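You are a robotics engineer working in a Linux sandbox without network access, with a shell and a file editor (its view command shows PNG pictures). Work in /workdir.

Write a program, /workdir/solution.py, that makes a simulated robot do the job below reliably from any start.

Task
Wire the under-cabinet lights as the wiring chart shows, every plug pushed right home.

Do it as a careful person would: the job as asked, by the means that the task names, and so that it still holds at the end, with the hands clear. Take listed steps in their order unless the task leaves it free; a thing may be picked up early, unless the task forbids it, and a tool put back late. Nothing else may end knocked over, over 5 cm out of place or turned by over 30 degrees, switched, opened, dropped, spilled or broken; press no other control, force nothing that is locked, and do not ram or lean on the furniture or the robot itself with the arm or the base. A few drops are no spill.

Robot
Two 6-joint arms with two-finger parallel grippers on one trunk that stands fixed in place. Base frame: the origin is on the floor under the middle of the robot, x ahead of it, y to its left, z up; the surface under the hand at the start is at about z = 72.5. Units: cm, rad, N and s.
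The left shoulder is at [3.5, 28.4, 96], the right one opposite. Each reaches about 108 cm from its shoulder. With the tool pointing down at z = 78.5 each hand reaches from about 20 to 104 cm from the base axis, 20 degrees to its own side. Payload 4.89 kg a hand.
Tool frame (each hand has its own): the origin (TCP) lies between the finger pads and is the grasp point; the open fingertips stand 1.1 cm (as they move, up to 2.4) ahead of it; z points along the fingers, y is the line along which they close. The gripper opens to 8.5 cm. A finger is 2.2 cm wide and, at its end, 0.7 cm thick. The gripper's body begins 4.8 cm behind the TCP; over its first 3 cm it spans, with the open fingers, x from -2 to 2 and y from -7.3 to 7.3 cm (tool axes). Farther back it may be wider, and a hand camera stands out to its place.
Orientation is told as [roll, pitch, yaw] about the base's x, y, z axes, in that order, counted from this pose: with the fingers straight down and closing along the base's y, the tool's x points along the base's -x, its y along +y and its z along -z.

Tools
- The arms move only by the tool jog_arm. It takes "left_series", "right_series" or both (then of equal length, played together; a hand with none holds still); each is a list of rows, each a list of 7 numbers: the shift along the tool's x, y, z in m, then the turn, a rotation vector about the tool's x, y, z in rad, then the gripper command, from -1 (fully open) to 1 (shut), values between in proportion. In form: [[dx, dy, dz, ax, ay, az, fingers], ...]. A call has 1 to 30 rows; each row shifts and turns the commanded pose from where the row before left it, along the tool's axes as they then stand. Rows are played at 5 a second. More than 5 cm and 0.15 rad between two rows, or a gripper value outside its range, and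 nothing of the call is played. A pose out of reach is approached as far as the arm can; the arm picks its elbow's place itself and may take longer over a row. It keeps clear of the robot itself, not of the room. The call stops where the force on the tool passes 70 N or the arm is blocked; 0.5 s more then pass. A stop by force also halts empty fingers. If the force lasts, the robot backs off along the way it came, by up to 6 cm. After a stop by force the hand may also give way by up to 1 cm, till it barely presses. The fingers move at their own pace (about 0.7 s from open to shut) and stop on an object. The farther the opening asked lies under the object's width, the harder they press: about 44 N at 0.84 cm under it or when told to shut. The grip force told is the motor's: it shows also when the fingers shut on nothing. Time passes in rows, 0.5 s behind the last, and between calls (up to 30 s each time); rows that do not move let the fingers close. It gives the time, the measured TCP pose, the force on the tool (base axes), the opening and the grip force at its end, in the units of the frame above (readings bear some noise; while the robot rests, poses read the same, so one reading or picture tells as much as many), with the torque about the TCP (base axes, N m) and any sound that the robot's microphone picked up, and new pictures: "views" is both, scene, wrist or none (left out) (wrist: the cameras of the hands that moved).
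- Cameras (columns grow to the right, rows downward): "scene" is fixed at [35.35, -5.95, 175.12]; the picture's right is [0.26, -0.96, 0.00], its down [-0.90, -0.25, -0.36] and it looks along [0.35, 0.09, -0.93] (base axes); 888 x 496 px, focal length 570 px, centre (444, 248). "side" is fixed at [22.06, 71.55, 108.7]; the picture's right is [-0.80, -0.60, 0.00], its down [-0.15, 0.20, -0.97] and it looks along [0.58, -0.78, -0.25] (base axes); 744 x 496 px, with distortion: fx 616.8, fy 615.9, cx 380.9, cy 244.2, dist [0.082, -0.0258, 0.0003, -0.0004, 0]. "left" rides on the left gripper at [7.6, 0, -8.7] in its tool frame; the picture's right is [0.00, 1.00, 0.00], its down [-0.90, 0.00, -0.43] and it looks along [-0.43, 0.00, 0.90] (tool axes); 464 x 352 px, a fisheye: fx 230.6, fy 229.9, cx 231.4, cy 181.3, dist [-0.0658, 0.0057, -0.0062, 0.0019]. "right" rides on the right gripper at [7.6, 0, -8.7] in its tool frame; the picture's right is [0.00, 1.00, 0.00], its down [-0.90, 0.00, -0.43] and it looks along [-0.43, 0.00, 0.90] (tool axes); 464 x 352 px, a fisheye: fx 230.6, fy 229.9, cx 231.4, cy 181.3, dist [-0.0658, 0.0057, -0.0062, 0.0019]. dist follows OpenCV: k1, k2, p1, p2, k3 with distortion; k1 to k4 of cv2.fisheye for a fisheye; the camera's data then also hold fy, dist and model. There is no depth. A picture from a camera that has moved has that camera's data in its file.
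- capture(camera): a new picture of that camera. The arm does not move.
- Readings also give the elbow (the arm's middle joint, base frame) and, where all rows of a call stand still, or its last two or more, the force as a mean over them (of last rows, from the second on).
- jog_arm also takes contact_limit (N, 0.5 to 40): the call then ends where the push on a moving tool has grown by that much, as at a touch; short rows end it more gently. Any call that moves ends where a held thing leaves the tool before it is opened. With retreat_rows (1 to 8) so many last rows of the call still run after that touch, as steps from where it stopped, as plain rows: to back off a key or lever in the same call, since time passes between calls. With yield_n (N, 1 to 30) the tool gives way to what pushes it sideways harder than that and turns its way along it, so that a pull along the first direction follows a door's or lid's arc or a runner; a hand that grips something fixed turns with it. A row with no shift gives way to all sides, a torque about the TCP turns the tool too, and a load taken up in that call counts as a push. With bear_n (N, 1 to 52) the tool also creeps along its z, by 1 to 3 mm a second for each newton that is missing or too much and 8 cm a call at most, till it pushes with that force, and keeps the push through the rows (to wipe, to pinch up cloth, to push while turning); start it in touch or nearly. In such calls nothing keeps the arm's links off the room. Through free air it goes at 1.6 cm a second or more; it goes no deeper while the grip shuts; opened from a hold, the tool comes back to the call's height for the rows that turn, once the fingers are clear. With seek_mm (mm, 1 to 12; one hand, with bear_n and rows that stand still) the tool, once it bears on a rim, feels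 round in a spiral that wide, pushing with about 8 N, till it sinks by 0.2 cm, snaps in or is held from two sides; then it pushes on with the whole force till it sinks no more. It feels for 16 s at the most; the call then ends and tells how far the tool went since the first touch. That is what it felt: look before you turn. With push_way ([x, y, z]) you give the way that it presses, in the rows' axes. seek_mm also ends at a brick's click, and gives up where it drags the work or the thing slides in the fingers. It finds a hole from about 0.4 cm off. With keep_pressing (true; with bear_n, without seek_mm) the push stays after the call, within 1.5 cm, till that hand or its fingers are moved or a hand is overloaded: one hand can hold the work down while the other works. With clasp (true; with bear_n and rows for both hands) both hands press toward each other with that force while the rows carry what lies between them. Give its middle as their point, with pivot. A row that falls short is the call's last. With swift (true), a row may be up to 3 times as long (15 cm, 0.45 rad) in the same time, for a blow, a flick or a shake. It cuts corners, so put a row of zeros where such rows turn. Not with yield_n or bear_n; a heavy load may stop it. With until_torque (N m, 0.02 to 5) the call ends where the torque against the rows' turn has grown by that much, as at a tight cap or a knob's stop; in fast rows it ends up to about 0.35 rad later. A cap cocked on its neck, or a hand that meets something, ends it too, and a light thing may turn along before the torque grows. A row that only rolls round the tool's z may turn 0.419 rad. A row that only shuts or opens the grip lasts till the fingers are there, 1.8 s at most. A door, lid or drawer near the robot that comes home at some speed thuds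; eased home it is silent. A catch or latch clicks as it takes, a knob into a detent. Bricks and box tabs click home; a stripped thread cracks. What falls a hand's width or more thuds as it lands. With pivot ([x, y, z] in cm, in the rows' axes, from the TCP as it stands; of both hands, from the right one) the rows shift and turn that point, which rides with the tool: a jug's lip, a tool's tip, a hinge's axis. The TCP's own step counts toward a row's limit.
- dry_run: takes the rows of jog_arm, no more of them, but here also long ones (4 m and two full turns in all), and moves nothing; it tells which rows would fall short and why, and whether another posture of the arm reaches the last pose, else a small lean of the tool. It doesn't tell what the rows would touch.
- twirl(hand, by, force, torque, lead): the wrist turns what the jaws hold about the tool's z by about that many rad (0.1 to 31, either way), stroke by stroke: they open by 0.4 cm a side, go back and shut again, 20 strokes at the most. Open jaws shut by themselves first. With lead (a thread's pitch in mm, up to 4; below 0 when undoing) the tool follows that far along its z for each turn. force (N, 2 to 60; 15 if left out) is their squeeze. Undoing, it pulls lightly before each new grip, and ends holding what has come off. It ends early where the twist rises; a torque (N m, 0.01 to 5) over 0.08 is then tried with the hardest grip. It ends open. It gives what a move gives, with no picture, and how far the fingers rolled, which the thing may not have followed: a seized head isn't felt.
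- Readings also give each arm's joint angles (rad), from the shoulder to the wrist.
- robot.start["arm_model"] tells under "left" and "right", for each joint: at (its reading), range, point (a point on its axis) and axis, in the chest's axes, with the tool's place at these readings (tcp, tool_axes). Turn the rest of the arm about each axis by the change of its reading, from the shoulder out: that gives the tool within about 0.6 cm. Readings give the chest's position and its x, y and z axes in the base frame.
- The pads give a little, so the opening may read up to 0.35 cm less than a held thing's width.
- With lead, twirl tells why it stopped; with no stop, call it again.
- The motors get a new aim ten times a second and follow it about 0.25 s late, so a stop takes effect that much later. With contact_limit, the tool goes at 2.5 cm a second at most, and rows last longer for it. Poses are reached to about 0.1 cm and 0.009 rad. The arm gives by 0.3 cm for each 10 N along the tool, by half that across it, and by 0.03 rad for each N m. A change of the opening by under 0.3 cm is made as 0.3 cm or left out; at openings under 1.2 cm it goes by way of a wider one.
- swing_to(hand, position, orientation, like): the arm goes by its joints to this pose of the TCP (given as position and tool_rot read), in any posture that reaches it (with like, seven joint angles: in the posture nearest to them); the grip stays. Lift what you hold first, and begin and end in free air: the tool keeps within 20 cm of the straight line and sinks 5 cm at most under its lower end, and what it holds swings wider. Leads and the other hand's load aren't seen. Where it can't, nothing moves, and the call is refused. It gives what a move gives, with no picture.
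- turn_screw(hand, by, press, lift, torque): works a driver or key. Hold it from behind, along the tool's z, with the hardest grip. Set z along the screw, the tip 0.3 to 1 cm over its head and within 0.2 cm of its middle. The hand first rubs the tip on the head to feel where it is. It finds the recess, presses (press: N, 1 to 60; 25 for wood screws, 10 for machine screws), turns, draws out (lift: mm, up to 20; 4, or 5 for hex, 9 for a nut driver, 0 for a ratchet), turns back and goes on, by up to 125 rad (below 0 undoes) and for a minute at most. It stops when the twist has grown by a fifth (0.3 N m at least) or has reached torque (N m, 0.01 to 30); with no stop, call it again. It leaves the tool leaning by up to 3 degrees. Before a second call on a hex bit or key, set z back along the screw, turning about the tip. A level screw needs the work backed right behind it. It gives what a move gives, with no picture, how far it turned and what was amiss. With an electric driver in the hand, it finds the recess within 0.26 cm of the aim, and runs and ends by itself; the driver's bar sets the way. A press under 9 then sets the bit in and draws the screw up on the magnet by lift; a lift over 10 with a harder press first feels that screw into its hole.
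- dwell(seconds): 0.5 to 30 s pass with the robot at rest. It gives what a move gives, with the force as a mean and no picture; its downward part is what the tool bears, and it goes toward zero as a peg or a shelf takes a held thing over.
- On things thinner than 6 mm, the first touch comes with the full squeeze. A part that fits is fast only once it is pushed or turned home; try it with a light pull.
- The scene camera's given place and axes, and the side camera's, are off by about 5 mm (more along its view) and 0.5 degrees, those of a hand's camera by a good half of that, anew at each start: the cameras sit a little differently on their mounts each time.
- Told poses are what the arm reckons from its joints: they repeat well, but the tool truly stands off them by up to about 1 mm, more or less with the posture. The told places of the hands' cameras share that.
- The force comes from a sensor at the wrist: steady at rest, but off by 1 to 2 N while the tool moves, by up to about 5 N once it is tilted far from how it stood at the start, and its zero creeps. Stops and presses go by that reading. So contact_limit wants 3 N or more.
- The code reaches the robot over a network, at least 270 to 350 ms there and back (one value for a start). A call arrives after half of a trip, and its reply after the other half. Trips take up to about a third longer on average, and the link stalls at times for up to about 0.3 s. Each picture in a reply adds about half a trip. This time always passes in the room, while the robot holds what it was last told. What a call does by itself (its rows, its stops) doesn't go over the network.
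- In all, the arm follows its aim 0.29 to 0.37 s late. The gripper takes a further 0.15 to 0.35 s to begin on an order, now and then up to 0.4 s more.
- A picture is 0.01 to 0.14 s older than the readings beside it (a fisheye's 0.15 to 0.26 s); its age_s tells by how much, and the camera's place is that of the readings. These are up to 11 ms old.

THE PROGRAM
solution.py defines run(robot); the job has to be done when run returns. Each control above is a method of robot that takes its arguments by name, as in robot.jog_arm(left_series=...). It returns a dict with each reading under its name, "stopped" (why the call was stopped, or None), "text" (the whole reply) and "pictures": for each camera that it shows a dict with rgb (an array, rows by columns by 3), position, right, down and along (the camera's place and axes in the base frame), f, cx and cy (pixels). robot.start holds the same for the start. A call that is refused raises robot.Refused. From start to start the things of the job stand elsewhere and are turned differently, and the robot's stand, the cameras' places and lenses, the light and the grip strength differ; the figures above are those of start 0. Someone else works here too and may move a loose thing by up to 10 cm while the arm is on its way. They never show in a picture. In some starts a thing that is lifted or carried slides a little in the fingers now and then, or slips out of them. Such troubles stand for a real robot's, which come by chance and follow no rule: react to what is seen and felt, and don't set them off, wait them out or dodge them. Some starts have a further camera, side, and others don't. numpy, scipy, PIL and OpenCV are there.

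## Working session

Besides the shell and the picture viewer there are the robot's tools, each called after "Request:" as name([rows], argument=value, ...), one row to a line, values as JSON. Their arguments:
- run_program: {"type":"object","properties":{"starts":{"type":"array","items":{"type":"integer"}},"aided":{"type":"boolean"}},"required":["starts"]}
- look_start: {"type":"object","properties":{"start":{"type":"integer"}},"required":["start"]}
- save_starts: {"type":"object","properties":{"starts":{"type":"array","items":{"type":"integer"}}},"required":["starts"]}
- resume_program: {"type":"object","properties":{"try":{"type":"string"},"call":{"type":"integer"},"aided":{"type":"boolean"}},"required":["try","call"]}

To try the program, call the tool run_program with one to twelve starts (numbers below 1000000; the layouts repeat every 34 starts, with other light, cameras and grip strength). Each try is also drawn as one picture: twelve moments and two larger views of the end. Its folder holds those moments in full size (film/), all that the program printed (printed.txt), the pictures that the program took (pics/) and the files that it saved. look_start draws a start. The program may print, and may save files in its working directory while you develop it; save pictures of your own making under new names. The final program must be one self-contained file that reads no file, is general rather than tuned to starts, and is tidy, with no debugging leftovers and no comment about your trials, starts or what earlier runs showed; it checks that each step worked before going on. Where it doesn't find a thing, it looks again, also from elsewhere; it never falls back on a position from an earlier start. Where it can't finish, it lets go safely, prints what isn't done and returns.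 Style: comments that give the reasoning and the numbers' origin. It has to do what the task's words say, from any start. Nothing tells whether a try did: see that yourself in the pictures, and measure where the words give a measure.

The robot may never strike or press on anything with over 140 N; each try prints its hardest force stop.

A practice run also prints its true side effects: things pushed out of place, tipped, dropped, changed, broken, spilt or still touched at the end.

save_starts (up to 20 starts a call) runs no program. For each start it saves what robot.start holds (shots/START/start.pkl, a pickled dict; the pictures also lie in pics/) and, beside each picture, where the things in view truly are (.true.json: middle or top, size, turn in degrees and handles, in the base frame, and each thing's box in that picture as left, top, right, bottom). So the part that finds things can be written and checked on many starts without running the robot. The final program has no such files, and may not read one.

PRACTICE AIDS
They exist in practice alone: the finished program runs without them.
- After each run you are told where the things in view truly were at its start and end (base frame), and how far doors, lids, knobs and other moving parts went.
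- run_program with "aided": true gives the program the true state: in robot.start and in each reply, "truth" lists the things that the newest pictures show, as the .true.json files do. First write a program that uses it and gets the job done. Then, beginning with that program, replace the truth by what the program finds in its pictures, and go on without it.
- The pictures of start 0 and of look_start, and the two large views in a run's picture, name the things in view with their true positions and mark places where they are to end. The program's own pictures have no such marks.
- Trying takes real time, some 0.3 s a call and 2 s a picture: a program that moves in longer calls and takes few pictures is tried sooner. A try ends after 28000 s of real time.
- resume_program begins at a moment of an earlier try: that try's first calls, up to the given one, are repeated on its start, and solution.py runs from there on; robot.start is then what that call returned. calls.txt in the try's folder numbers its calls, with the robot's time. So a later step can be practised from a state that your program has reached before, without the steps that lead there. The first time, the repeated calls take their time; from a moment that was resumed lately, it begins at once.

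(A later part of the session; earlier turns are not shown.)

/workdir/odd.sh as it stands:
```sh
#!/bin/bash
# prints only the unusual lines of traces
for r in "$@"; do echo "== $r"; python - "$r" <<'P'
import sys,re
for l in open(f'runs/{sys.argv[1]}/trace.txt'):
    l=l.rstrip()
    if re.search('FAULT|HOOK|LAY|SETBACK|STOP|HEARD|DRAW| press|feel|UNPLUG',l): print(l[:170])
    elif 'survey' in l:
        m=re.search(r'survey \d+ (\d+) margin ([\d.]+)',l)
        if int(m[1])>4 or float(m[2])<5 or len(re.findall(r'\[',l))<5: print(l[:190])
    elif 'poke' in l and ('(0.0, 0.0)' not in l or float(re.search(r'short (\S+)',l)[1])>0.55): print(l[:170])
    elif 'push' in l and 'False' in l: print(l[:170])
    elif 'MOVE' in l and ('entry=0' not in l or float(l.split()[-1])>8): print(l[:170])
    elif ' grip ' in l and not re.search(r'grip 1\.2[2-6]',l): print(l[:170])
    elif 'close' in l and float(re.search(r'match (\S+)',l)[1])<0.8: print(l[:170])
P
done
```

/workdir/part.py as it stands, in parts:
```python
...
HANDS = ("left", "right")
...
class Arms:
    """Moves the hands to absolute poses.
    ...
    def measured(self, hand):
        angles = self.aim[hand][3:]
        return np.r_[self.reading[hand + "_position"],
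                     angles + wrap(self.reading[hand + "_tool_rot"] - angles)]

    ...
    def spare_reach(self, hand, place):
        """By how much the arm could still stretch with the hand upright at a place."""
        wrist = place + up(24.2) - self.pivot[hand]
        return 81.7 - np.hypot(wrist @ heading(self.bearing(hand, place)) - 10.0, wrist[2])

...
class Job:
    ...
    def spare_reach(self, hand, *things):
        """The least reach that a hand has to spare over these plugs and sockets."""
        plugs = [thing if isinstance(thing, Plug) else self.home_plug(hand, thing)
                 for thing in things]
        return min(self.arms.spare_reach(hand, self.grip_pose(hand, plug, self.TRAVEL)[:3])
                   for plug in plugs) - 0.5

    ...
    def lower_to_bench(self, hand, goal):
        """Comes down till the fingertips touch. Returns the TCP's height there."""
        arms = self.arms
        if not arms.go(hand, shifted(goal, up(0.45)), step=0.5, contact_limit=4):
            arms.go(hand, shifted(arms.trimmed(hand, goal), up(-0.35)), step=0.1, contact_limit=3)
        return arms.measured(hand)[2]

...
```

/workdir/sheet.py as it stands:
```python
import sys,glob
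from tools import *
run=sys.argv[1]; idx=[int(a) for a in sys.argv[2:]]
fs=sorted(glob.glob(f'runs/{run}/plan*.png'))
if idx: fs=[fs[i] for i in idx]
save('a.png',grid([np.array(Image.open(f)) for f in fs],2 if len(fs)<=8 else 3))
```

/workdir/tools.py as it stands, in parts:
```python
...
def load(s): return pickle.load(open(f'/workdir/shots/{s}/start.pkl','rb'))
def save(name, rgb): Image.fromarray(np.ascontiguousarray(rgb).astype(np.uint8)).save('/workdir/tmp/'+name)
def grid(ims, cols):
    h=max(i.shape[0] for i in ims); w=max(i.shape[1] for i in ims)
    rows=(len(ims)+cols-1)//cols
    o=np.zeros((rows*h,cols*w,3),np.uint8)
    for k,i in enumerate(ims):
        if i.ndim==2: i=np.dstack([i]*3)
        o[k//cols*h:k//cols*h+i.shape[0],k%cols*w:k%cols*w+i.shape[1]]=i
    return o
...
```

View /workdir/tmp/a.png

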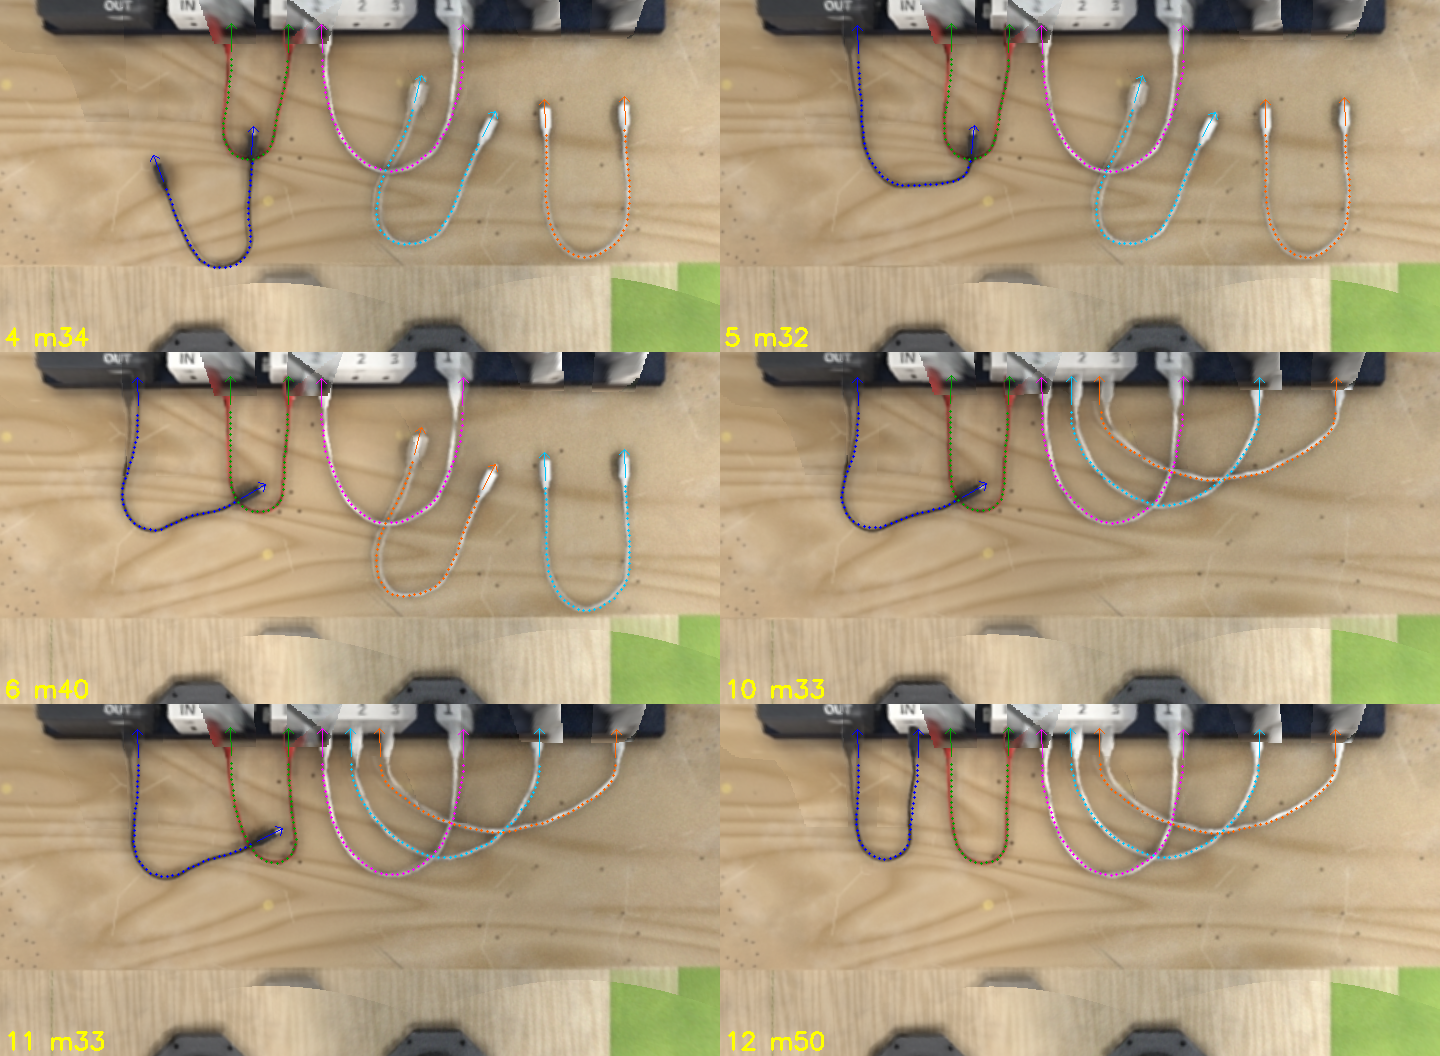

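Request:
run_program(starts=[119,120,121,122,123,124,125,126,128,129], aided=false)

```text
start 119: the program ran to its end; ended at 626 s after 254 calls; force stops 0; side effects: none; picture: runs/020_start119/film.png
truly, at the start (base frame, cm): black lead middle [65.6, 33.8, 72.8]; black plug middle [73.9, 38.1, 73.1], turned -81.0 degrees; black plug middle [74.8, 32.2, 73.1], turned -81.0 degrees; red lead middle [58.9, 14.6, 72.7]; red plug middle [67.9, 18.0, 73.1], turned -87.0 degrees; red plug middle [68.2, 12.0, 73.1], turned -87.0 degrees; white lead middle [66.2, 0.8, 72.7]; white plug middle [76.9, 5.9, 73.1], turned -89.0 degrees; white plug middle [77.0, -4.1, 73.1], turned -89.0 degrees; white lead middle [55.8, 2.5, 72.7]; white plug middle [66.8, 7.0, 73.1], turned -93.0 degrees; white plug middle [66.3, -2.9, 73.2], turned -92.0 degrees; white lead middle [57.0, -11.5, 72.7]; white plug middle [67.6, -6.1, 73.1], turned -88.0 degrees; white plug middle [67.9, -16.1, 73.1], turned -88.0 degrees
truly, at the end (base frame, cm): black lead middle [73.1, 30.2, 74.2]; black plug middle [81.7, 34.1, 75.7], turned -90.0 degrees; black plug middle [81.7, 26.5, 75.7], turned -90.0 degrees; red lead middle [72.8, 18.8, 74.2]; red plug middle [81.7, 22.5, 75.7], turned -90.0 degrees; red plug middle [81.7, 15.3, 75.7], turned -90.0 degrees; white lead middle [72.5, -4.5, 73.9]; white plug middle [81.7, 7.5, 75.7], turned -90.0 degrees; white plug middle [81.7, -16.0, 75.7], turned -90.0 degrees; white lead middle [71.6, 2.5, 74.1]; white plug middle [81.7, 11.1, 75.7], turned -90.0 degrees; white plug middle [81.7, -6.5, 75.8], turned -90.0 degrees; white lead middle [74.1, -10.9, 74.3]; white plug middle [81.7, 3.8, 75.7], turned -89.0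 degrees; white plug middle [81.7, -25.5, 75.7], turned -90.0 degrees; wiring chart middle [110.3, 9.3, 85.8], turned -79.0 degrees
All five leads are plugged in as the chart shows.
real 689 s, cpu 82 s, surveys 11

start 120: the program ran to its end; ended at 721 s after 296 calls; force stops 0; side effects: none; picture: runs/020_start120/film.png
truly, at the start (base frame, cm): black lead middle [66.3, 27.0, 72.8]; black plug middle [75.6, 27.8, 73.1], turned -104.0 degrees; black plug middle [74.2, 21.9, 73.1], turned -104.0 degrees; red lead middle [69.7, 9.5, 72.7]; red plug middle [79.1, 11.4, 73.1], turned -97.0 degrees; red plug middle [78.4, 5.5, 73.1], turned -97.0 degrees; white lead middle [63.5, -1.9, 72.7]; white plug middle [75.3, -1.4, 73.1], turned -112.0 degrees; white plug middle [71.6, -10.6, 73.1], turned -112.0 degrees; white lead middle [67.1, -17.0, 72.8]; white plug middle [78.5, -13.4, 73.1], turned -98.0 degrees; white plug middle [77.1, -23.4, 73.1], turned -98.0 degrees; white lead middle [58.1, -21.9, 72.7]; white plug middle [69.7, -19.4, 73.1], turned -104.0 degrees; white plug middle [67.6, -29.1, 73.1], turned -103.0 degrees
truly, at the end (base frame, cm): black lead middle [73.1, 15.2, 74.2]; black plug middle [81.7, 19.1, 75.7], turned -90.0 degrees; black plug middle [81.7, 11.5, 75.7], turned -90.0 degrees; red lead middle [72.8, 4.0, 74.2]; red plug middle [81.7, 7.5, 75.7], turned -90.0 degrees; red plug middle [81.7, 0.3, 75.7], turned -90.0 degrees; white lead middle [71.5, -13.0, 74.0]; white plug middle [81.7, -3.9, 75.7], turned -90.0 degrees; white plug middle [81.7, -21.5, 75.7], turned -91.0 degrees; white lead middle [72.5, -19.3, 74.0]; white plug middle [81.7, -7.5, 75.7], turned -90.0 degrees; white plug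 middle [81.7, -31.0, 75.7], turned -91.0 degrees; white lead middle [74.5, -26.0, 73.9]; white plug middle [81.7, -11.1, 75.7], turned -90.0 degrees; white plug middle [81.7, -40.5, 75.7], turned -90.0 degrees; wiring chart middle [108.2, -12.5, 85.8], turned -96.0 degrees
All five leads are plugged in as the chart shows.
real 788 s, cpu 90 s, surveys 13

start 121: the program ran to its end; ended at 795 s after 310 calls; force stops 0; side effects: none; picture: runs/020_start121/film.png
truly, at the start (base frame, cm): black lead middle [67.5, 28.8, 72.8]; black plug middle [76.8, 27.4, 73.1], turned -117.0 degrees; black plug middle [74.0, 22.1, 73.1], turned -117.0 degrees; red lead middle [69.2, 8.8, 72.7]; red plug middle [76.9, 14.5, 73.1], turned -72.0 degrees; red plug middle [78.8, 8.8, 73.1], turned -72.0 degrees; white lead middle [71.3, -7.1, 72.7]; white plug middle [82.6, -3.5, 73.1], turned -97.0 degrees; white plug middle [81.4, -13.4, 73.1], turned -97.0 degrees; white lead middle [71.2, -12.4, 72.8]; white plug middle [81.9, -7.1, 73.1], turned -88.0 degrees; white plug middle [82.1, -17.1, 73.1], turned -89.0 degrees; white lead middle [71.3, -29.0, 72.7]; white plug middle [82.8, -26.0, 73.1], turned -100.0 degrees; white plug middle [81.1, -35.8, 73.1], turned -100.0 degrees
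truly, at the end (base frame, cm): black lead middle [78.1, 20.2, 74.2]; black plug middle [86.7, 24.1, 75.7], turned -90.0 degrees; black plug middle [86.7, 16.5, 75.7], turned -90.0 degrees; red lead middle [77.8, 8.8, 74.1]; red plug middle [86.7, 12.5, 75.7], turned -90.0 degrees; red plug middle [86.7, 5.3, 75.7], turned -90.0 degrees; white lead middle [76.6, -8.0, 73.9]; white plug middle [86.7, 1.1, 75.7], turned -90.0 degrees; white plug middle [86.7, -16.5, 75.7], turned -90.0 degrees; white lead middle [77.7, -14.6, 74.1]; white plug middle [86.7, -2.5, 75.7], turned -91.0 degrees; white plug middle [86.7, -26.0, 75.7], turned -90.0 degrees; white lead middle [79.5, -21.1, 74.3]; white plug middle [86.7, -6.2, 75.7], turned -89.0 degrees; white plug middle [86.7, -35.5, 75.7], turned -91.0 degrees; wiring chart middle [115.6, -12.2, 85.8], turned -81.0 degrees
All five leads are plugged in as the chart shows.
real 848 s, cpu 97 s, surveys 14

start 122: the program ran to its end; ended at 622 s after 253 calls; force stops 0; side effects: none; picture: runs/020_start122/film.png
truly, at the start (base frame, cm): black lead middle [73.8, 29.5, 72.8]; black plug middle [83.1, 30.7, 73.1], turned -102.0 degrees; black plug middle [81.9, 24.8, 73.1], turned -102.0 degrees; red lead middle [72.1, 17.5, 72.7]; red plug middle [81.7, 17.6, 73.1], turned -108.0 degrees; red plug middle [79.9, 11.9, 73.1], turned -108.0 degrees; white lead middle [68.4, -3.0, 72.7]; white plug middle [76.6, 5.8, 73.1], turned -67.0 degrees; white plug middle [80.2, -3.5, 73.1], turned -66.0 degrees; white lead middle [64.7, -12.7, 72.8]; white plug middle [75.7, -9.2, 73.1], turned -94.0 degrees; white plug middle [75.2, -18.2, 73.1], turned -95.0 degrees; white lead middle [69.8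, -26.1, 72.7]; white plug middle [81.7, -25.6, 73.1], turned -113.0 degrees; white plug middle [77.8, -34.8, 73.1], turned -113.0 degrees
truly, at the end (base frame, cm): black lead middle [78.1, 20.2, 74.2]; black plug middle [86.7, 24.1, 75.7], turned -90.0 degrees; black plug middle [86.7, 16.5, 75.7], turned -90.0 degrees; red lead middle [77.8, 8.8, 74.2]; red plug middle [86.7, 12.5, 75.7], turned -90.0 degrees; red plug middle [86.7, 5.3, 75.7], turned -90.0 degrees; white lead middle [76.5, -7.8, 73.9]; white plug middle [86.7, 1.1, 75.7], turned -90.0 degrees; white plug middle [86.6, -16.5, 75.7], turned -90.0 degrees; white lead middle [77.5, -14.3, 74.0]; white plug middle [86.7, -2.5, 75.7], turned -90.0 degrees; white plug middle [86.7, -26.0, 75.7], turned -90.0 degrees; white lead middle [79.2, -20.9, 74.4]; white plug middle [86.7, -6.2, 75.7], turned -89.0 degrees; white plug middle [86.7, -35.5, 75.7], turned -90.0 degrees; wiring chart middle [111.9, 4.3, 85.8], turned -87.0 degrees
All five leads are plugged in as the chart shows.
real 680 s, cpu 79 s, surveys 11

start 123: the program ran to its end; ended at 657 s after 261 calls; force stops 0; side effects: none; picture: runs/020_start123/film.png
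truly, at the start (base frame, cm): black lead middle [64.8, 25.4, 72.8]; black plug middle [71.7, 31.8, 73.1], turned -66.0 degrees; black plug middle [74.1, 26.3, 73.1], turned -66.0 degrees; red lead middle [59.0, 14.5, 72.7]; red plug middle [68.4, 12.6, 73.1], turned -120.0 degrees; red plug middle [65.5, 7.4, 73.1], turned -120.0 degrees; white lead middle [65.3, 8.2, 72.9]; white plug middle [74.8, 14.2, 73.1], turned -79.0 degrees; white plug middle [76.7, 4.5, 73.1], turned -79.0 degrees; white lead middle [62.0, -9.4, 72.7]; white plug middle [71.5, -2.3, 73.1], turned -78.0 degrees; white plug middle [73.6, -12.1, 73.1], turned -78.0 degrees; white lead middle [61.0, -31.9, 72.7]; white plug middle [70.8, -25.2, 73.1], turned -81.0 degrees; white plug middle [72.4, -35.0, 73.1], turned -81.0 degrees
truly, at the end (base frame, cm): black lead middle [73.1, 20.2, 74.2]; black plug middle [81.7, 24.1, 75.7], turned -90.0 degrees; black plug middle [81.7, 16.5, 75.7], turned -90.0 degrees; red lead middle [72.8, 9.0, 74.2]; red plug middle [81.7, 12.5, 75.7], turned -90.0 degrees; red plug middle [81.7, 5.3, 75.7], turned -90.0 degrees; white lead middle [72.2, -8.9, 73.9]; white plug middle [81.7, 1.1, 75.7], turned -90.0 degrees; white plug middle [81.7, -16.5, 75.7], turned -90.0 degrees; white lead middle [73.1, -12.6, 74.2]; white plug middle [81.7, -2.5, 75.7], turned -90.0 degrees; white plug middle [81.7, -26.0, 75.7], turned -90.0 degrees; white lead middle [74.2, -20.9, 74.2]; white plug middle [81.7, -6.2, 75.7], turned -89.0 degrees; white plug middle [81.7, -35.5, 75.7], turned -91.0 degrees; wiring chart middle [109.0, -13.4, 85.8], turned -84.0 degrees
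All five leads are plugged in as the chart shows.
real 739 s, cpu 74 s, surveys 11

start 124: the program ran to its end; ended at 682 s after 274 calls; force stops 0; side effects: none; picture: runs/020_start124/film.png
truly, at the start (base frame, cm): black lead middle [61.9, 36.0, 72.8]; black plug middle [69.9, 40.9, 73.1], turned -77.0 degrees; black plug middle [71.2, 35.1, 73.1], turned -77.0 degrees; red lead middle [60.6, 24.6, 72.7]; red plug middle [69.9, 26.8, 73.1], turned -95.0 degrees; red plug middle [69.4, 20.8, 73.1], turned -95.0 degrees; white lead middle [63.1, 11.7, 72.8]; white plug middle [74.9, 13.6, 73.1], turned -106.0 degrees; white plug middle [72.2, 4.0, 73.1], turned -106.0 degrees; white lead middle [56.4, 5.0, 72.7]; white plug middle [67.3, 9.6, 73.1], turned -92.0 degrees; white plug middle [67.0, -0.3, 73.1], turned -92.0 degrees; white lead middle [64.2, -10.4, 72.7]; white plug middle [75.8, -8.0, 73.1], turned -103.0 degrees; white plug middle [73.5, -17.7, 73.1], turned -103.0 degrees
truly, at the end (base frame, cm): black lead middle [73.1, 30.2, 74.2]; black plug middle [81.7, 34.1, 75.7], turned -90.0 degrees; black plug middle [81.7, 26.5, 75.7], turned -90.0 degrees; red lead middle [72.8, 18.3, 74.2]; red plug middle [81.7, 22.5, 75.7], turned -91.0 degrees; red plug middle [81.7, 15.3, 75.7], turned -90.0 degrees; white lead middle [71.6, 2.3, 74.0]; white plug middle [81.7, 11.1, 75.7], turned -90.0 degrees; white plug middle [81.7, -6.5, 75.7], turned -90.0 degrees; white lead middle [72.5, -4.1, 74.0]; white plug middle [81.7, 7.5, 75.7], turned -90.0 degrees; white plug middle [81.7, -16.0, 75.7], turned -90.0 degrees; white lead middle [74.3, -10.9, 74.0]; white plug middle [81.7, 3.9, 75.7], turned -90.0 degrees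; white plug middle [81.7, -25.5, 75.7], turned -90.0 degrees; wiring chart middle [111.3, 8.6, 85.8], turned -93.0 degrees
All five leads are plugged in as the chart shows.
real 714 s, cpu 82 s, surveys 12

start 125: the program ran to its end; ended at 709 s after 288 calls; force stops 0; side effects: none; picture: runs/020_start125/film.png
truly, at the start (base frame, cm): black lead middle [65.1, 31.6, 72.8]; black plug middle [74.3, 30.0, 73.1], turned -119.0 degrees; black plug middle [71.4, 24.7, 73.1], turned -119.0 degrees; red lead middle [55.5, 5.8, 72.8]; red plug middle [65.0, 7.3, 73.1], turned -99.0 degrees; red plug middle [64.0, 1.3, 73.1], turned -99.0 degrees; white lead middle [64.7, 8.6, 72.7]; white plug middle [76.5, 10.5, 73.1], turned -106.0 degrees; white plug middle [73.8, 0.9, 73.1], turned -106.0 degrees; white lead middle [62.1, -8.3, 72.7]; white plug middle [73.2, -4.2, 73.1], turned -94.0 degrees; white plug middle [72.4, -14.1, 73.1], turned -94.0 degrees; white lead middle [62.3, -37.2, 72.7]; white plug middle [70.1, -28.3, 73.1], turned -66.0 degrees; white plug middle [74.1, -37.4, 73.1], turned -66.0 degrees
truly, at the end (base frame, cm): black lead middle [73.1, 20.2, 74.2]; black plug middle [81.7, 24.1, 75.7], turned -90.0 degrees; black plug middle [81.7, 16.5, 75.7], turned -90.0 degrees; red lead middle [72.9, 9.6, 74.5]; red plug middle [81.7, 5.3, 75.7], turned 90.0 degrees; red plug middle [81.7, 12.5, 75.7], turned 90.0 degrees; white lead middle [71.6, -7.4, 74.0]; white plug middle [81.7, 1.1, 75.7], turned -90.0 degrees; white plug middle [81.7, -16.5, 75.7], turned -91.0 degrees; white lead middle [72.5, -14.2, 73.9]; white plug middle [81.7, -2.5, 75.7], turned -90.0 degrees; white plug middle [81.7, -26.0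, 75.7], turned -90.0 degrees; white lead middle [74.1, -20.9, 74.4]; white plug middle [81.7, -6.1, 75.7], turned -90.0 degrees; white plug middle [81.7, -35.5, 75.7], turned -90.0 degrees; wiring chart middle [112.4, -9.2, 85.8], turned -85.0 degrees
All five leads are plugged in as the chart shows.
real 765 s, cpu 88 s, surveys 13

start 126: the program ran to its end; ended at 719 s after 292 calls; force stops 0; side effects: none; picture: runs/020_start126/film.png
truly, at the start (base frame, cm): black lead middle [71.9, 33.3, 72.8]; black plug middle [79.9, 38.2, 73.1], turned -78.0 degrees; black plug middle [81.2, 32.3, 73.1], turned -78.0 degrees; red lead middle [67.5, 16.9, 72.7]; red plug middle [74.9, 23.1, 73.1], turned -69.0 degrees; red plug middle [77.1, 17.5, 73.1], turned -69.0 degrees; white lead middle [67.7, -7.3, 72.8]; white plug middle [77.5, -0.7, 73.1], turned -81.0 degrees; white plug middle [79.2, -10.5, 73.1], turned -81.0 degrees; white lead middle [72.1, -1.1, 72.7]; white plug middle [82.0, 5.5, 73.1], turned -81.0 degrees; white plug middle [83.6, -4.4, 73.1], turned -81.0 degrees; white lead middle [71.7, -19.5, 72.7]; white plug middle [83.2, -16.7, 73.1], turned -101.0 degrees; white plug middle [81.2, -26.5, 73.1], turned -101.0 degrees
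truly, at the end (base frame, cm): black lead middle [78.1, 25.2, 74.2]; black plug middle [86.7, 29.1, 75.7], turned -90.0 degrees; black plug middle [86.7, 21.5, 75.7], turned -90.0 degrees; red lead middle [77.8, 13.8, 74.2]; red plug middle [86.7, 17.5, 75.7], turned -90.0 degrees; red plug middle [86.7, 10.3, 75.7], turned -90.0 degrees; white lead middle [77.3, -8.6, 74.2]; white plug middle [86.7, 2.4, 75.7], turned -87.0 degrees; white plug middle [86.7, -21.0, 75.7], turned -92.0 degrees; white lead middle [76.6, -2.9, 74.0]; white plug middle [86.7, 6.1, 75.7], turned -90.0 degrees; white plug middle [86.7, -11.5, 75.7], turned -90.0 degrees; white lead middle [79.2, -15.8, 73.9]; white plug middle [86.7, -1.1, 75.7], turned -90.0 degrees; white plug middle [86.6, -30.5, 75.7], turned -91.0 degrees; wiring chart middle [116.3, 0.9, 85.8], turned -97.0 degrees
Trying again: the plug or its cord is caught.
All five leads are plugged in as the chart shows.
real 789 s, cpu 91 s, surveys 13

start 128: the program ran to its end; ended at 703 s after 282 calls; force stops 0; side effects: none; picture: runs/020_start128/film.png
truly, at the start (base frame, cm): black lead middle [64.2, 24.9, 72.8]; black plug middle [73.0, 28.1, 73.1], turned -88.0 degrees; black plug middle [73.1, 22.1, 73.1], turned -88.0 degrees; red lead middle [60.4, 7.5, 72.9]; red plug middle [70.1, 8.9, 73.1], turned -103.0 degrees; red plug middle [68.7, 2.9, 73.1], turned -97.0 degrees; white lead middle [65.5, 0.8, 72.7]; white plug middle [76.5, 5.2, 73.1], turned -93.0 degrees; white plug middle [75.9, -4.8, 73.1], turned -93.0 degrees; white lead middle [63.6, -9.7, 72.7]; white plug middle [75.4, -8.3, 73.1], turned -108.0 degrees; white plug middle [72.3, -17.8, 73.1], turned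 -108.0 degrees; white lead middle [57.0, -35.2, 72.7]; white plug middle [67.6, -29.8, 73.1], turned -88.0 degrees; white plug middle [68.0, -39.7, 73.1], turned -88.0 degrees
truly, at the end (base frame, cm): black lead middle [73.1, 15.2, 74.2]; black plug middle [81.7, 19.1, 75.7], turned -90.0 degrees; black plug middle [81.7, 11.5, 75.7], turned -90.0 degrees; red lead middle [72.9, 3.4, 74.2]; red plug middle [81.7, 7.5, 75.7], turned -90.0 degrees; red plug middle [81.7, 0.3, 75.7], turned -90.0 degrees; white lead middle [74.5, -16.9, 75.4]; white plug middle [81.7, -31.0, 75.7], turned -91.0 degrees; white plug middle [81.7, -7.5, 75.7], turned -90.0 degrees; white lead middle [71.7, -14.0, 73.9]; white plug middle [81.6, -4.0, 75.7], turned -89.0 degrees; white plug middle [81.7, -21.5, 75.7], turned -90.0 degrees; white lead middle [74.1, -25.9, 74.4]; white plug middle [81.7, -11.1, 75.7], turned -90.0 degrees; white plug middle [81.7, -40.5, 75.7], turned -91.0 degrees; wiring chart middle [109.4, -9.8, 85.8], turned -79.0 degrees
All five leads are plugged in as the chart shows.
real 801 s, cpu 90 s, surveys 13

start 129: the program ran to its end; ended at 646 s after 255 calls; force stops 0; side effects: none; picture: runs/020_start129/film.png
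truly, at the start (base frame, cm): black lead middle [66.6, 15.6, 72.8]; black plug middle [74.4, 20.9, 73.1], turned -74.0 degrees; black plug middle [76.0, 15.2, 73.1], turned -74.0 degrees; red lead middle [63.0, 6.9, 72.7]; red plug middle [72.6, 6.8, 73.1], turned -109.0 degrees; red plug middle [70.6, 1.1, 73.1], turned -109.0 degrees; white lead middle [64.7, -16.2, 72.7]; white plug middle [76.5, -15.1, 73.1], turned -110.0 degrees; white plug middle [73.2, -24.5, 73.1], turned -110.0 degrees; white lead middle [64.6, -16.5, 73.0]; white plug middle [74.3, -10.7, 73.1], turned -80.0 degrees; white plug middle [76.0, -20.5, 73.1], turned -80.0 degrees; white lead middle [53.6, -22.7, 72.4]; white plug middle [65.4, -23.7, 73.1], turned -119.0 degrees; white plug middle [60.6, -32.3, 73.1], turned -119.0 degrees
truly, at the end (base frame, cm): black lead middle [73.1, 10.2, 74.2]; black plug middle [81.7, 14.1, 75.7], turned -90.0 degrees; black plug middle [81.7, 6.5, 75.7], turned -90.0 degrees; red lead middle [72.8, -1.3, 74.2]; red plug middle [81.7, 2.5, 75.7], turned -90.0 degrees; red plug middle [81.7, -4.7, 75.7], turned -90.0 degrees; white lead middle [72.5, -24.2, 73.9]; white plug middle [81.7, -12.5, 75.7], turned -90.0 degrees; white plug middle [81.7, -36.0, 75.7], turned -90.0 degrees; white lead middle [71.7, -17.0, 73.9]; white plug middle [81.7, -8.9, 75.7], turned -90.0 degrees; white plug middle [81.7, -26.5, 75.7], turned -90.0 degrees; white lead middle [74.1, -30.8, 74.6]; white plug middle [81.7, -16.1, 75.7], turned -90.0 degrees; white plug middle [81.7, -45.5, 75.7], turned -90.0 degrees; wiring chart middle [109.9, -10.7, 85.8], turned -98.0 degrees
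All five leads are plugged in as the chart shows.
real 685 s, cpu 89 s, surveys 12
```

```bash
cd /workdir && ./odd.sh $(cd runs; ls -d 020_*) | grep -v "grip 1.2[01]" | cut -c1-165; python - <<'E'
import glob
from tools import *
ims=[]
for run,idx in (('020_start125',(0,6,-2,-1)),('020_start128',(0,6,-2,-1))):
    fs=sorted(glob.glob(f'runs/{run}/plan*.png'))
    ims+=[np.array(Image.open(fs[i])) for i in idx]
save('a.png',grid(ims,2))
E
```

```text
== 020_start119
  327 c143 MOVE white [68.  -6.2 73.2] 0.95 -> 6 left Grasp(entry=-1, aside=0.0, exit=-2.0, cost=(1.8)) sure 46 cost 6.0
  508 c216 MOVE white [66.5 -3.2 73. ] -0.03 -> 7 right Grasp(entry=1, aside=0.0, exit=1, cost=(2.3)) sure 43 cost 3.6
  532 c224 grip 1.19 [66.23 -3.3  75.05 -0.    0.   -0.01] [ 0.9 -0.2  0.3] 41.2
== 020_start120
  505 c218 MOVE white [ 77.8 -13.5  73.3] 0.37 -> 5 right Grasp(entry=0, aside=0.0, exit=-7.0, cost=(11.5)) sure 35 cost 14.4
  505 c218 DRAW [ 70.7 -16.3  72.8] 0.39 Grasp(entry=0, aside=0.35, exit=-0.5, cost=(0.35)) by 7.7
  529 c225 grip 0.27 [ 70.45 -16.37  74.95  -0.     0.     0.39] [-0.6  0.3 -0.3] 27.4
  532 c226 DRAW stopped
  553 c238 MOVE white [ 75.7 -13.9  73.4] 0.45 -> 5 right Grasp(entry=-5, aside=0.35, exit=-5.5, cost=(3.35)) sure 6 cost 5.6
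  566 c241 close [ 75.82 -13.82  73.15] 0.42 moved [ 0.15  0.05 -0.28] match 0.76
  621 c265 MOVE red [78.8  4.8 73.2] 0.17 -> 3 left Grasp(entry=0, aside=-0.35, exit=0, cost=(20.35)) sure 30 cost 21.7
  621 c265 DRAW [74.9  4.1 73.2] 0.12 Grasp(entry=0, aside=0.0, exit=0, cost=(0.0)) by 4.1
  641 c272 grip 0.27 [74.55  4.05 74.88 -0.    0.01  0.12] [-0.5  1.2  0.4] 27.8
  684 c292 grip 1.19 [75.76  2.76 74.87  0.   -0.   -0.22] [-0.8  0.7  1.2] 28.2
== 020_start121
  508 c214 MOVE white [82.1 -7.2 73.1] 0.01 -> 5 right Grasp(entry=-4, aside=0.0, exit=-4.5, cost=(2.7)) sure 34 cost 6.3
  522 c217 close [81.97 -7.19 73.15] 0.04 moved [-0.15 -0.02  0.05] match 0.76
  575 c239 MOVE white [ 82.4 -17.3  73.2] -0.19 -> 8 right Grasp(entry=0, aside=0.0, exit=-7.0, cost=(21.447432489392387)) sure 27 cost 22.6
  575 c239 DRAW [ 68.2 -10.6  72.8] -1.32 Grasp(entry=0, aside=0.0, exit=0, cost=(0.0)) by 10.4
  599 c246 grip 0.23 [ 68.11 -10.31  74.97  -0.    -0.    -1.33] [-0.2 -0.7  1.1] 41.9
  623 c258 MOVE white [ 76.3 -13.1  73.2] -0.88 -> 8 right Grasp(entry=-3, aside=0.35, exit=-3, cost=(9.119023849757747)) sure 25 cost 12.5
  623 c258 DRAW [68.6 -5.3 72.7] -0.78 Grasp(entry=0, aside=0.0, exit=-1.0, cost=(0.0)) by 4.0
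  647 c265 grip 0.23 [68.43 -5.12 74.99 -0.    0.   -0.78] [ 0.3 -1.1  0.1] 41.4
  669 c277 MOVE white [ 73.6 -10.   73.1] -0.8 -> 8 right Grasp(entry=0, aside=0.0, exit=0, cost=(11.5)) sure 48 cost 13.3
  669 c277 DRAW [65.2  2.1 72.7] 1.53 Grasp(entry=0, aside=0.0, exit=0, cost=(0.0)) by 7.6
  692 c284 grip 0.23 [65.17  1.73 74.91  0.   -0.    1.52] [0.1 0.1 0.2] 41.5
  696 c285 DRAW stopped
  718 c297 MOVE white [72.  -6.1 73.1] -1.02 -> 8 right Grasp(entry=-4, aside=0.0, exit=-5.0, cost=(2.7)) sure 34 cost 4.9
== 020_start122
  554 c237 MOVE white [ 75.7 -18.6  73.1] -0.58 -> 8 right Grasp(entry=-2, aside=0.0, exit=-3.0, cost=(2.1)) sure 26 cost 3.7
  566 c240 close [ 75.73 -18.63  73.15] -0.59 moved [ 0.03 -0.04  0.02] match 0.77
== 020_start123
  462 c195 MOVE white [ 73.8 -12.   73.2] 0.21 -> 8 right Grasp(entry=4, aside=0.0, exit=4, cost=(3.3274543705748263)) sure 37 cost 5.2
== 020_start124
  512 c216 MOVE white [72.6  2.8 73.1] -0.18 -> 7 right Grasp(entry=1, aside=-0.35, exit=1, cost=(2.65)) sure 20 cost 4.3
  573 c241 MOVE red [69.8 26.9 73.1] -0.08 -> 2 left Grasp(entry=-4, aside=0.0, exit=-5.0, cost=(10.7)) sure 34 cost 12.2
  573 c241 DRAW [65.8 26.9 73.1] 0.54 Grasp(entry=0, aside=0.0, exit=-1.0, cost=(0.0)) by 4.1
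  594 c248 grip 0.29 [65.51 26.71 74.95 -0.   -0.    0.53] [-0.2 -0.5  0.2] 26.8
== 020_start125
  495 c213 MOVE red [68.6 -4.4 73. ] -0.53 -> 2 left Grasp(entry=1, aside=0.0, exit=1, cost=(12.3)) sure 30 cost 18.7
  495 c213 DRAW [62.4 -1.2 72.7] -0.38 Grasp(entry=0, aside=0.0, exit=0, cost=(0.0)) by 5.1
  517 c220 grip 0.20 [62.1  -1.05 74.99 -0.    0.01 -0.38] [ 0.2 -0.2 -0.9] 39.5
  601 c257 MOVE red [69.1 -3.4 73.1] 0.08 -> 3 left Grasp(entry=-5, aside=0.0, exit=-6.5, cost=(11.0)) sure 33 cost 12.5
  601 c257 DRAW [64.7 -2.5 73.1] -1.04 Grasp(entry=0, aside=0.0, exit=-1.5, cost=(0.0)) by 5.1
  624 c264 grip 0.20 [64.48 -2.23 74.97  0.    0.   -1.05] [-0.2 -0.3 -1.9] 39.2
== 020_start126
  554 c236 MOVE white [83.7 -4.6 73.4] 0.14 -> 7 right Grasp(entry=0, aside=-0.35, exit=0, cost=(8.353366450771103)) sure 35 cost 9.6
  554 c236 DRAW [71.9 -4.7 72.8] -0.38 Grasp(entry=0, aside=0.0, exit=-1.5, cost=(0.0)) by 7.1
  578 c243 grip 0.28 [71.61 -4.59 74.93 -0.    0.   -0.39] [-0.3  1.  -0.4] 26.0
  613 c258 close [76.68 -5.02 73.15] -0.22 moved [-0.05  0.15 -0.15] match 0.67
  628 c264 SETBACK the plug or its cord is caught
  639 c270 HOOKED [73.5 -4.4 79.2  0.   0.  -0.2] [ 5.   0.4 -1.6]
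  657 c280 MOVE white [74.5 -4.5 73.3] -0.51 -> 7 right Grasp(entry=1, aside=0.0, exit=1, cost=(2.3)) sure 36 cost 3.6
== 020_start128
  386 c168 MOVE white [75.7 -8.3 73.1] 0.15 -> 4 right Grasp(entry=-5, aside=-0.35, exit=-5, cost=(3.35)) sure 34 cost 5.3
  400 c171 close [75.52 -8.41 73.15] 0.12 moved [-0.2  -0.08  0.04] match 0.72
  597 c250 survey 10 8 margin 17.9 b8[.77@1+0.1 .71@0+0.1] r16[.79 .94@2+0.2] w34[.92@5+0.1 .93@8-0.1] w6[.92@4-0.0 .93@7-0.1] w4[.93@6-0.0 .91@9-0.2]
  597 c251 MOVE red [76.4 -5.4 73.4] 0.77 -> 3 left Grasp(entry=0, aside=0.0, exit=-7.0, cost=(11.5)) sure 26 cost 14.2
  597 c251 DRAW [68.3 -7.8 72.8] -1.13 Grasp(entry=0, aside=0.0, exit=-1.0, cost=(0.0)) by 8.9
  619 c258 grip 0.30 [68.16 -7.48 74.91  0.   -0.01 -1.13] [0.6 0.1 0.5] 42.2
  642 c270 MOVE red [70.5 -7.6 72.9] -0.84 -> 3 left Grasp(entry=-2, aside=0.0, exit=-3.5, cost=(2.1)) sure 30 cost 4.1
== 020_start129
  260 c115 MOVE white [ 76.5 -15.2  73.3] -0.34 -> 5 right Grasp(entry=0, aside=0.0, exit=0, cost=(0.0)) sure 11 cost 9.1
  317 c137 survey 5 4 margin 4.6 b6[.66@0-0.2 .77@1-0.2] r9[.94@3+0.1 .94@2+0.1] w9[.95 .93@5-0.0] w10[.76 .95] w11[.95 .77]
  334 c144 survey 6 8 margin 13.4 b7[.65@0-0.0 .77@1-0.0] r10[.94@3+0.1 .93@2+0.1] w8[.95@5-0.0 .95] w10[.79 .95] w10[.95 .75]
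  594 c245 close [ 65.85 -23.48  73.15] 0.36 moved [ 0.07  0.09 -0.08] match 0.74
```

View /workdir/tmp/a.png

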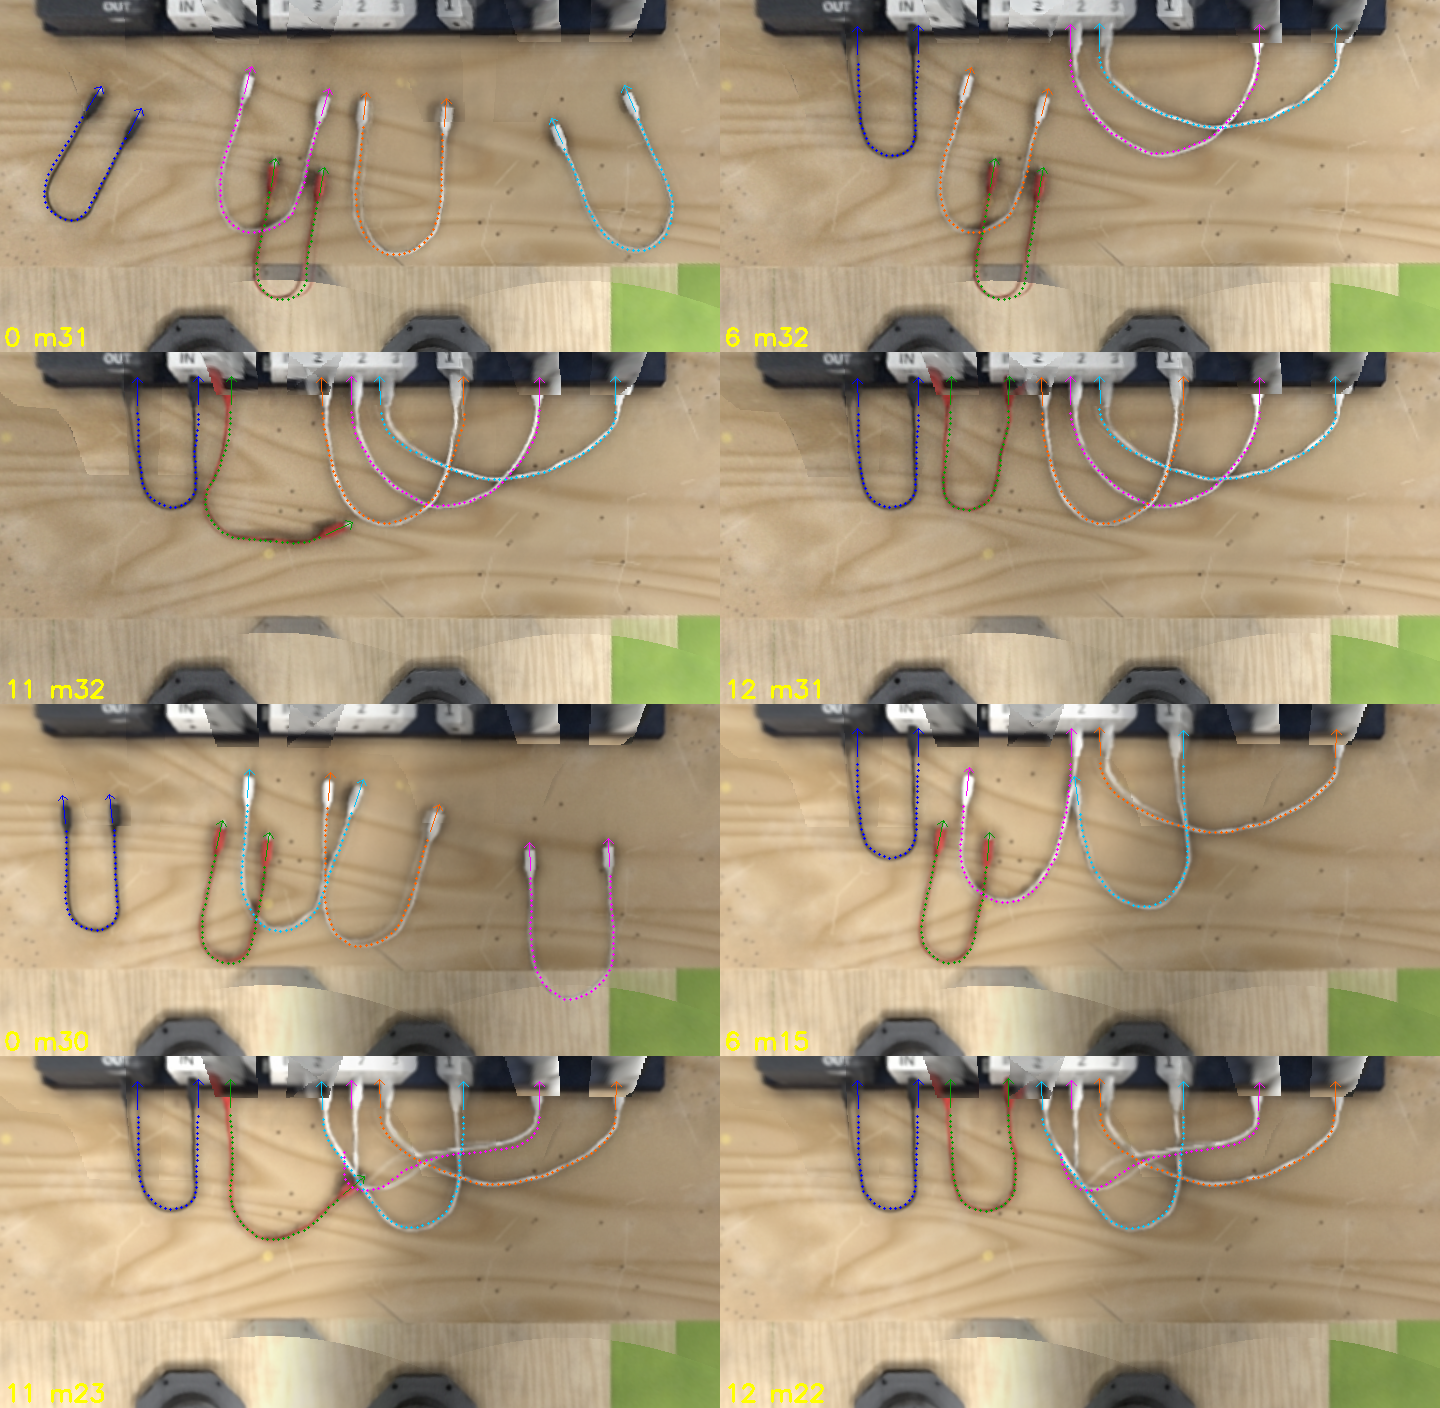

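```bash
cd /workdir && grep -E "survey|MOVE" runs/020_start128/trace.txt | cut -c1-170 | head -16; python sheet.py 020_start128 2 3 4 5
```

```text
   23 c21 survey 0 4 margin 30.3 b8[.85 .86] r9[.95 .95] w5[.96 .96] w7[.94 .95] w6[.95 .94]
   23 c22 MOVE black [73.5 22.3 72.9] 0.14 -> 1 left Grasp(entry=0, aside=0.0, exit=0, cost=(0.0)) sure 31 cost 3.5
   81 c45 survey 1 4 margin 29.3 b6[.89 .75@1+0.1] r9[.95 .95] w8[.97 .95] w6[.95 .96] w6[.96 .93]
   81 c46 MOVE black [74.  27.9 72.9] 0.98 -> 0 left Grasp(entry=0, aside=0.0, exit=0, cost=(0.0)) sure 31 cost 1.2
  140 c69 survey 2 4 margin 39.5 b7[.65@0-0.0 .77@1+0.1] r10[.96 .94] w8[.96 .95] w6[.94 .96] w6[.95 .96]
  140 c70 MOVE white [76.  -4.8 73.2] -0.07 -> 5 right Grasp(entry=0, aside=0.0, exit=0, cost=(0.0)) sure 39 cost 6.0
  196 c92 survey 3 4 margin 29.0 b7[.76@1+0.0 .66@0-0.0] r10[.92 .92] w7[.96 .92@5+0.0] w5[.96 .95] w8[.95 .79]
  196 c93 MOVE white [ 72.2 -17.9  73. ] -0.33 -> 7 right Grasp(entry=0, aside=0.0, exit=0, cost=(0.0)) sure 47 cost 3.4
  256 c115 survey 4 4 margin 28.7 b7[.65@0-0.0 .78@1+0.1] r11[.93 .92] w7[.94@5+0.1 .96] w8[.78 .94@7-0.2] w5[.95 .97]
  256 c116 MOVE white [ 67.8 -39.8  73.4] 0.03 -> 9 right Grasp(entry=0, aside=0.0, exit=0, cost=(0.0)) sure 42 cost 3.3
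  318 c141 survey 5 4 margin 8.5 b7[.66@0-0.0 .77@1+0.2] r11[.94 .94] w7[.97 .94@5+0.0] w8[.79 .92@7-0.2] w4[.96 .92@9-0.2]
  318 c142 MOVE white [ 68.  -29.3  73.3] 0.59 -> 6 right Grasp(entry=0, aside=0.0, exit=0, cost=(0.0)) sure 9 cost 1.6
  386 c167 survey 6 4 margin 15.1 b7[.64@0-0.0 .77@1+0.1] r10[.93 .94] w7[.94@5+0.1 .96] w8[.93@7-0.2 .79] w5[.92@6+0.2 .91@9-0.1]
  386 c168 MOVE white [75.7 -8.3 73.1] 0.15 -> 4 right Grasp(entry=-5, aside=-0.35, exit=-5, cost=(3.35)) sure 34 cost 5.3
  452 c192 survey 7 4 margin 25.6 b6[.67@0-0.0 .74@1+0.1] r10[.92 .94] w7[.96 .93@5+0.1] w6[.91@4-0.1 .93@7-0.1] w4[.95@6+0.1 .92@9-0.1]
  452 c193 MOVE white [76.8  5.3 73.3] -0.13 -> 8 right Grasp(entry=0, aside=0.0, exit=0, cost=(0.0)) sure 26 cost 2.6
```

View /workdir/tmp/a.png

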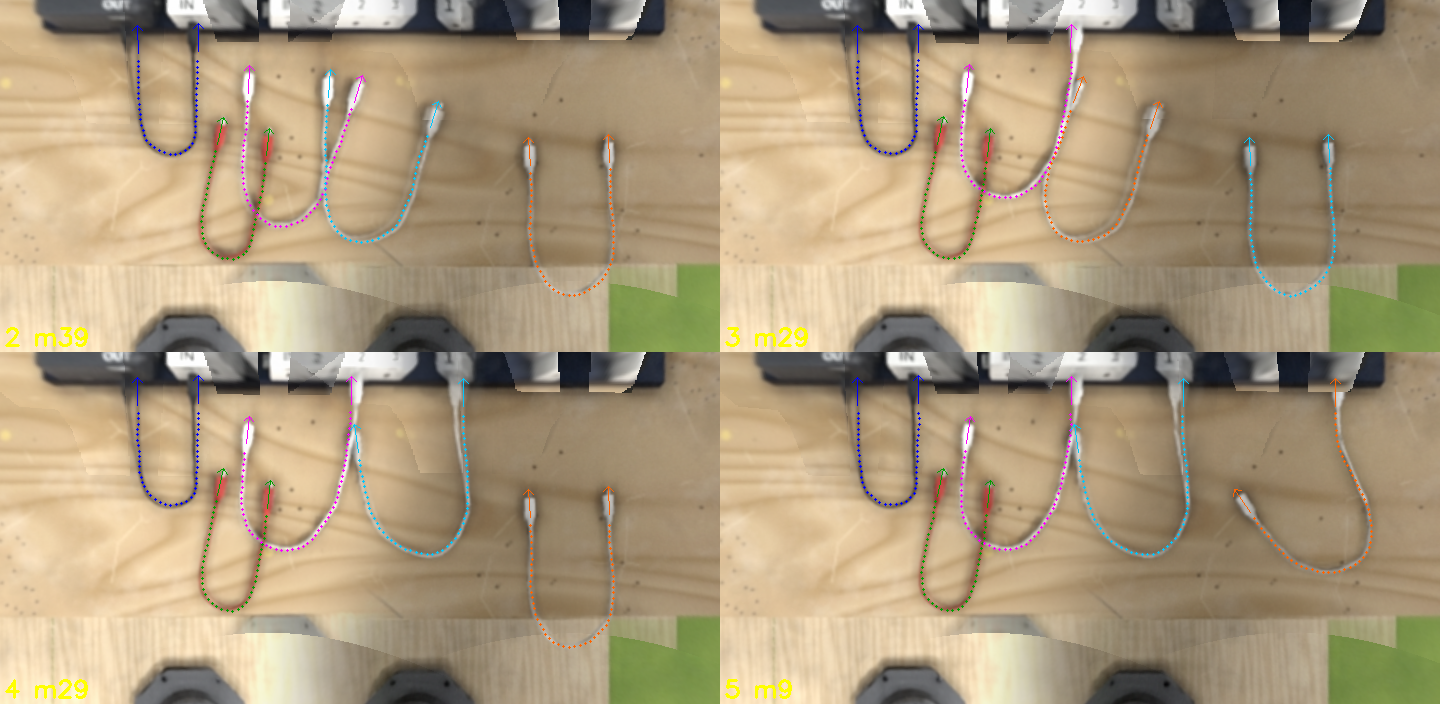

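```bash
cd /workdir && cat > t7.py <<'E'
import pickle, glob, numpy as np, collections
from part import *
np.set_printoptions(suppress=True, precision=2, linewidth=200)
rows=[]; sounds=collections.Counter(); stops=collections.Counter(); fmax=0
for f in sorted(glob.glob('runs/019*/log.pkl')+glob.glob('runs/020*/log.pkl')):
    L=pickle.load(open(f,'rb'))
    class R: start=L[0][2]
    A=Arms(R); prev=None
    for name,kw,r in L[1:]:
        if name!='jog_arm': continue
        if r.get('heard'): sounds[str(r['heard'])]+=1
        if r['stopped']: stops[r['stopped'][r['stopped'].find('):'):][:50]]+=1
        for h in HANDS:
            if h+'_position' in r: fmax=max(fmax,np.linalg.norm(r[h+'_force']))
            if kw.get('contact_limit')==5 and h+'_series' in kw and prev and h+'_position' in prev:
                p0,p1=np.array(prev[h+'_position']),np.array(r[h+'_position'])
                if p1[2]-p0[2]>8: rows.append((round(A.spare_reach(h,np.r_[p0[:2],92.5]),2),f[5:17],h,p1-np.r_[p0[:2],92.5],r['stopped']))
        prev=r
rows.sort(key=lambda x:x[0])
for x in rows[:8]: print(x)
print(len(rows),sounds,stops,fmax)
E
python t7.py
```

```text
(np.float64(-0.46), '019_start118', 'left', array([-0.04,  0.2 , -0.96]), None)
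(np.float64(-0.38), '019_start110', 'left', array([-0.35, -0.01, -2.95]), None)
(np.float64(-0.3), '019_start113', 'left', array([-0.05,  0.16, -1.01]), None)
(np.float64(-0.28), '020_start122', 'left', array([-0.31,  0.06, -0.66]), None)
(np.float64(-0.23), '019_start116', 'left', array([-0.33, -0.05, -1.05]), None)
(np.float64(-0.2), '020_start126', 'right', array([-0.21, -0.01, -1.94]), None)
(np.float64(0.21), '020_start126', 'left', array([-0.14,  0.1 , -0.07]), None)
(np.float64(0.37), '019_start110', 'right', array([ 0.14, -0.06,  0.04]), None)
169 Counter({'snap': 180}) Counter({'): the force on the tool changed by as much as was': 380}) 34.762192105792174
```

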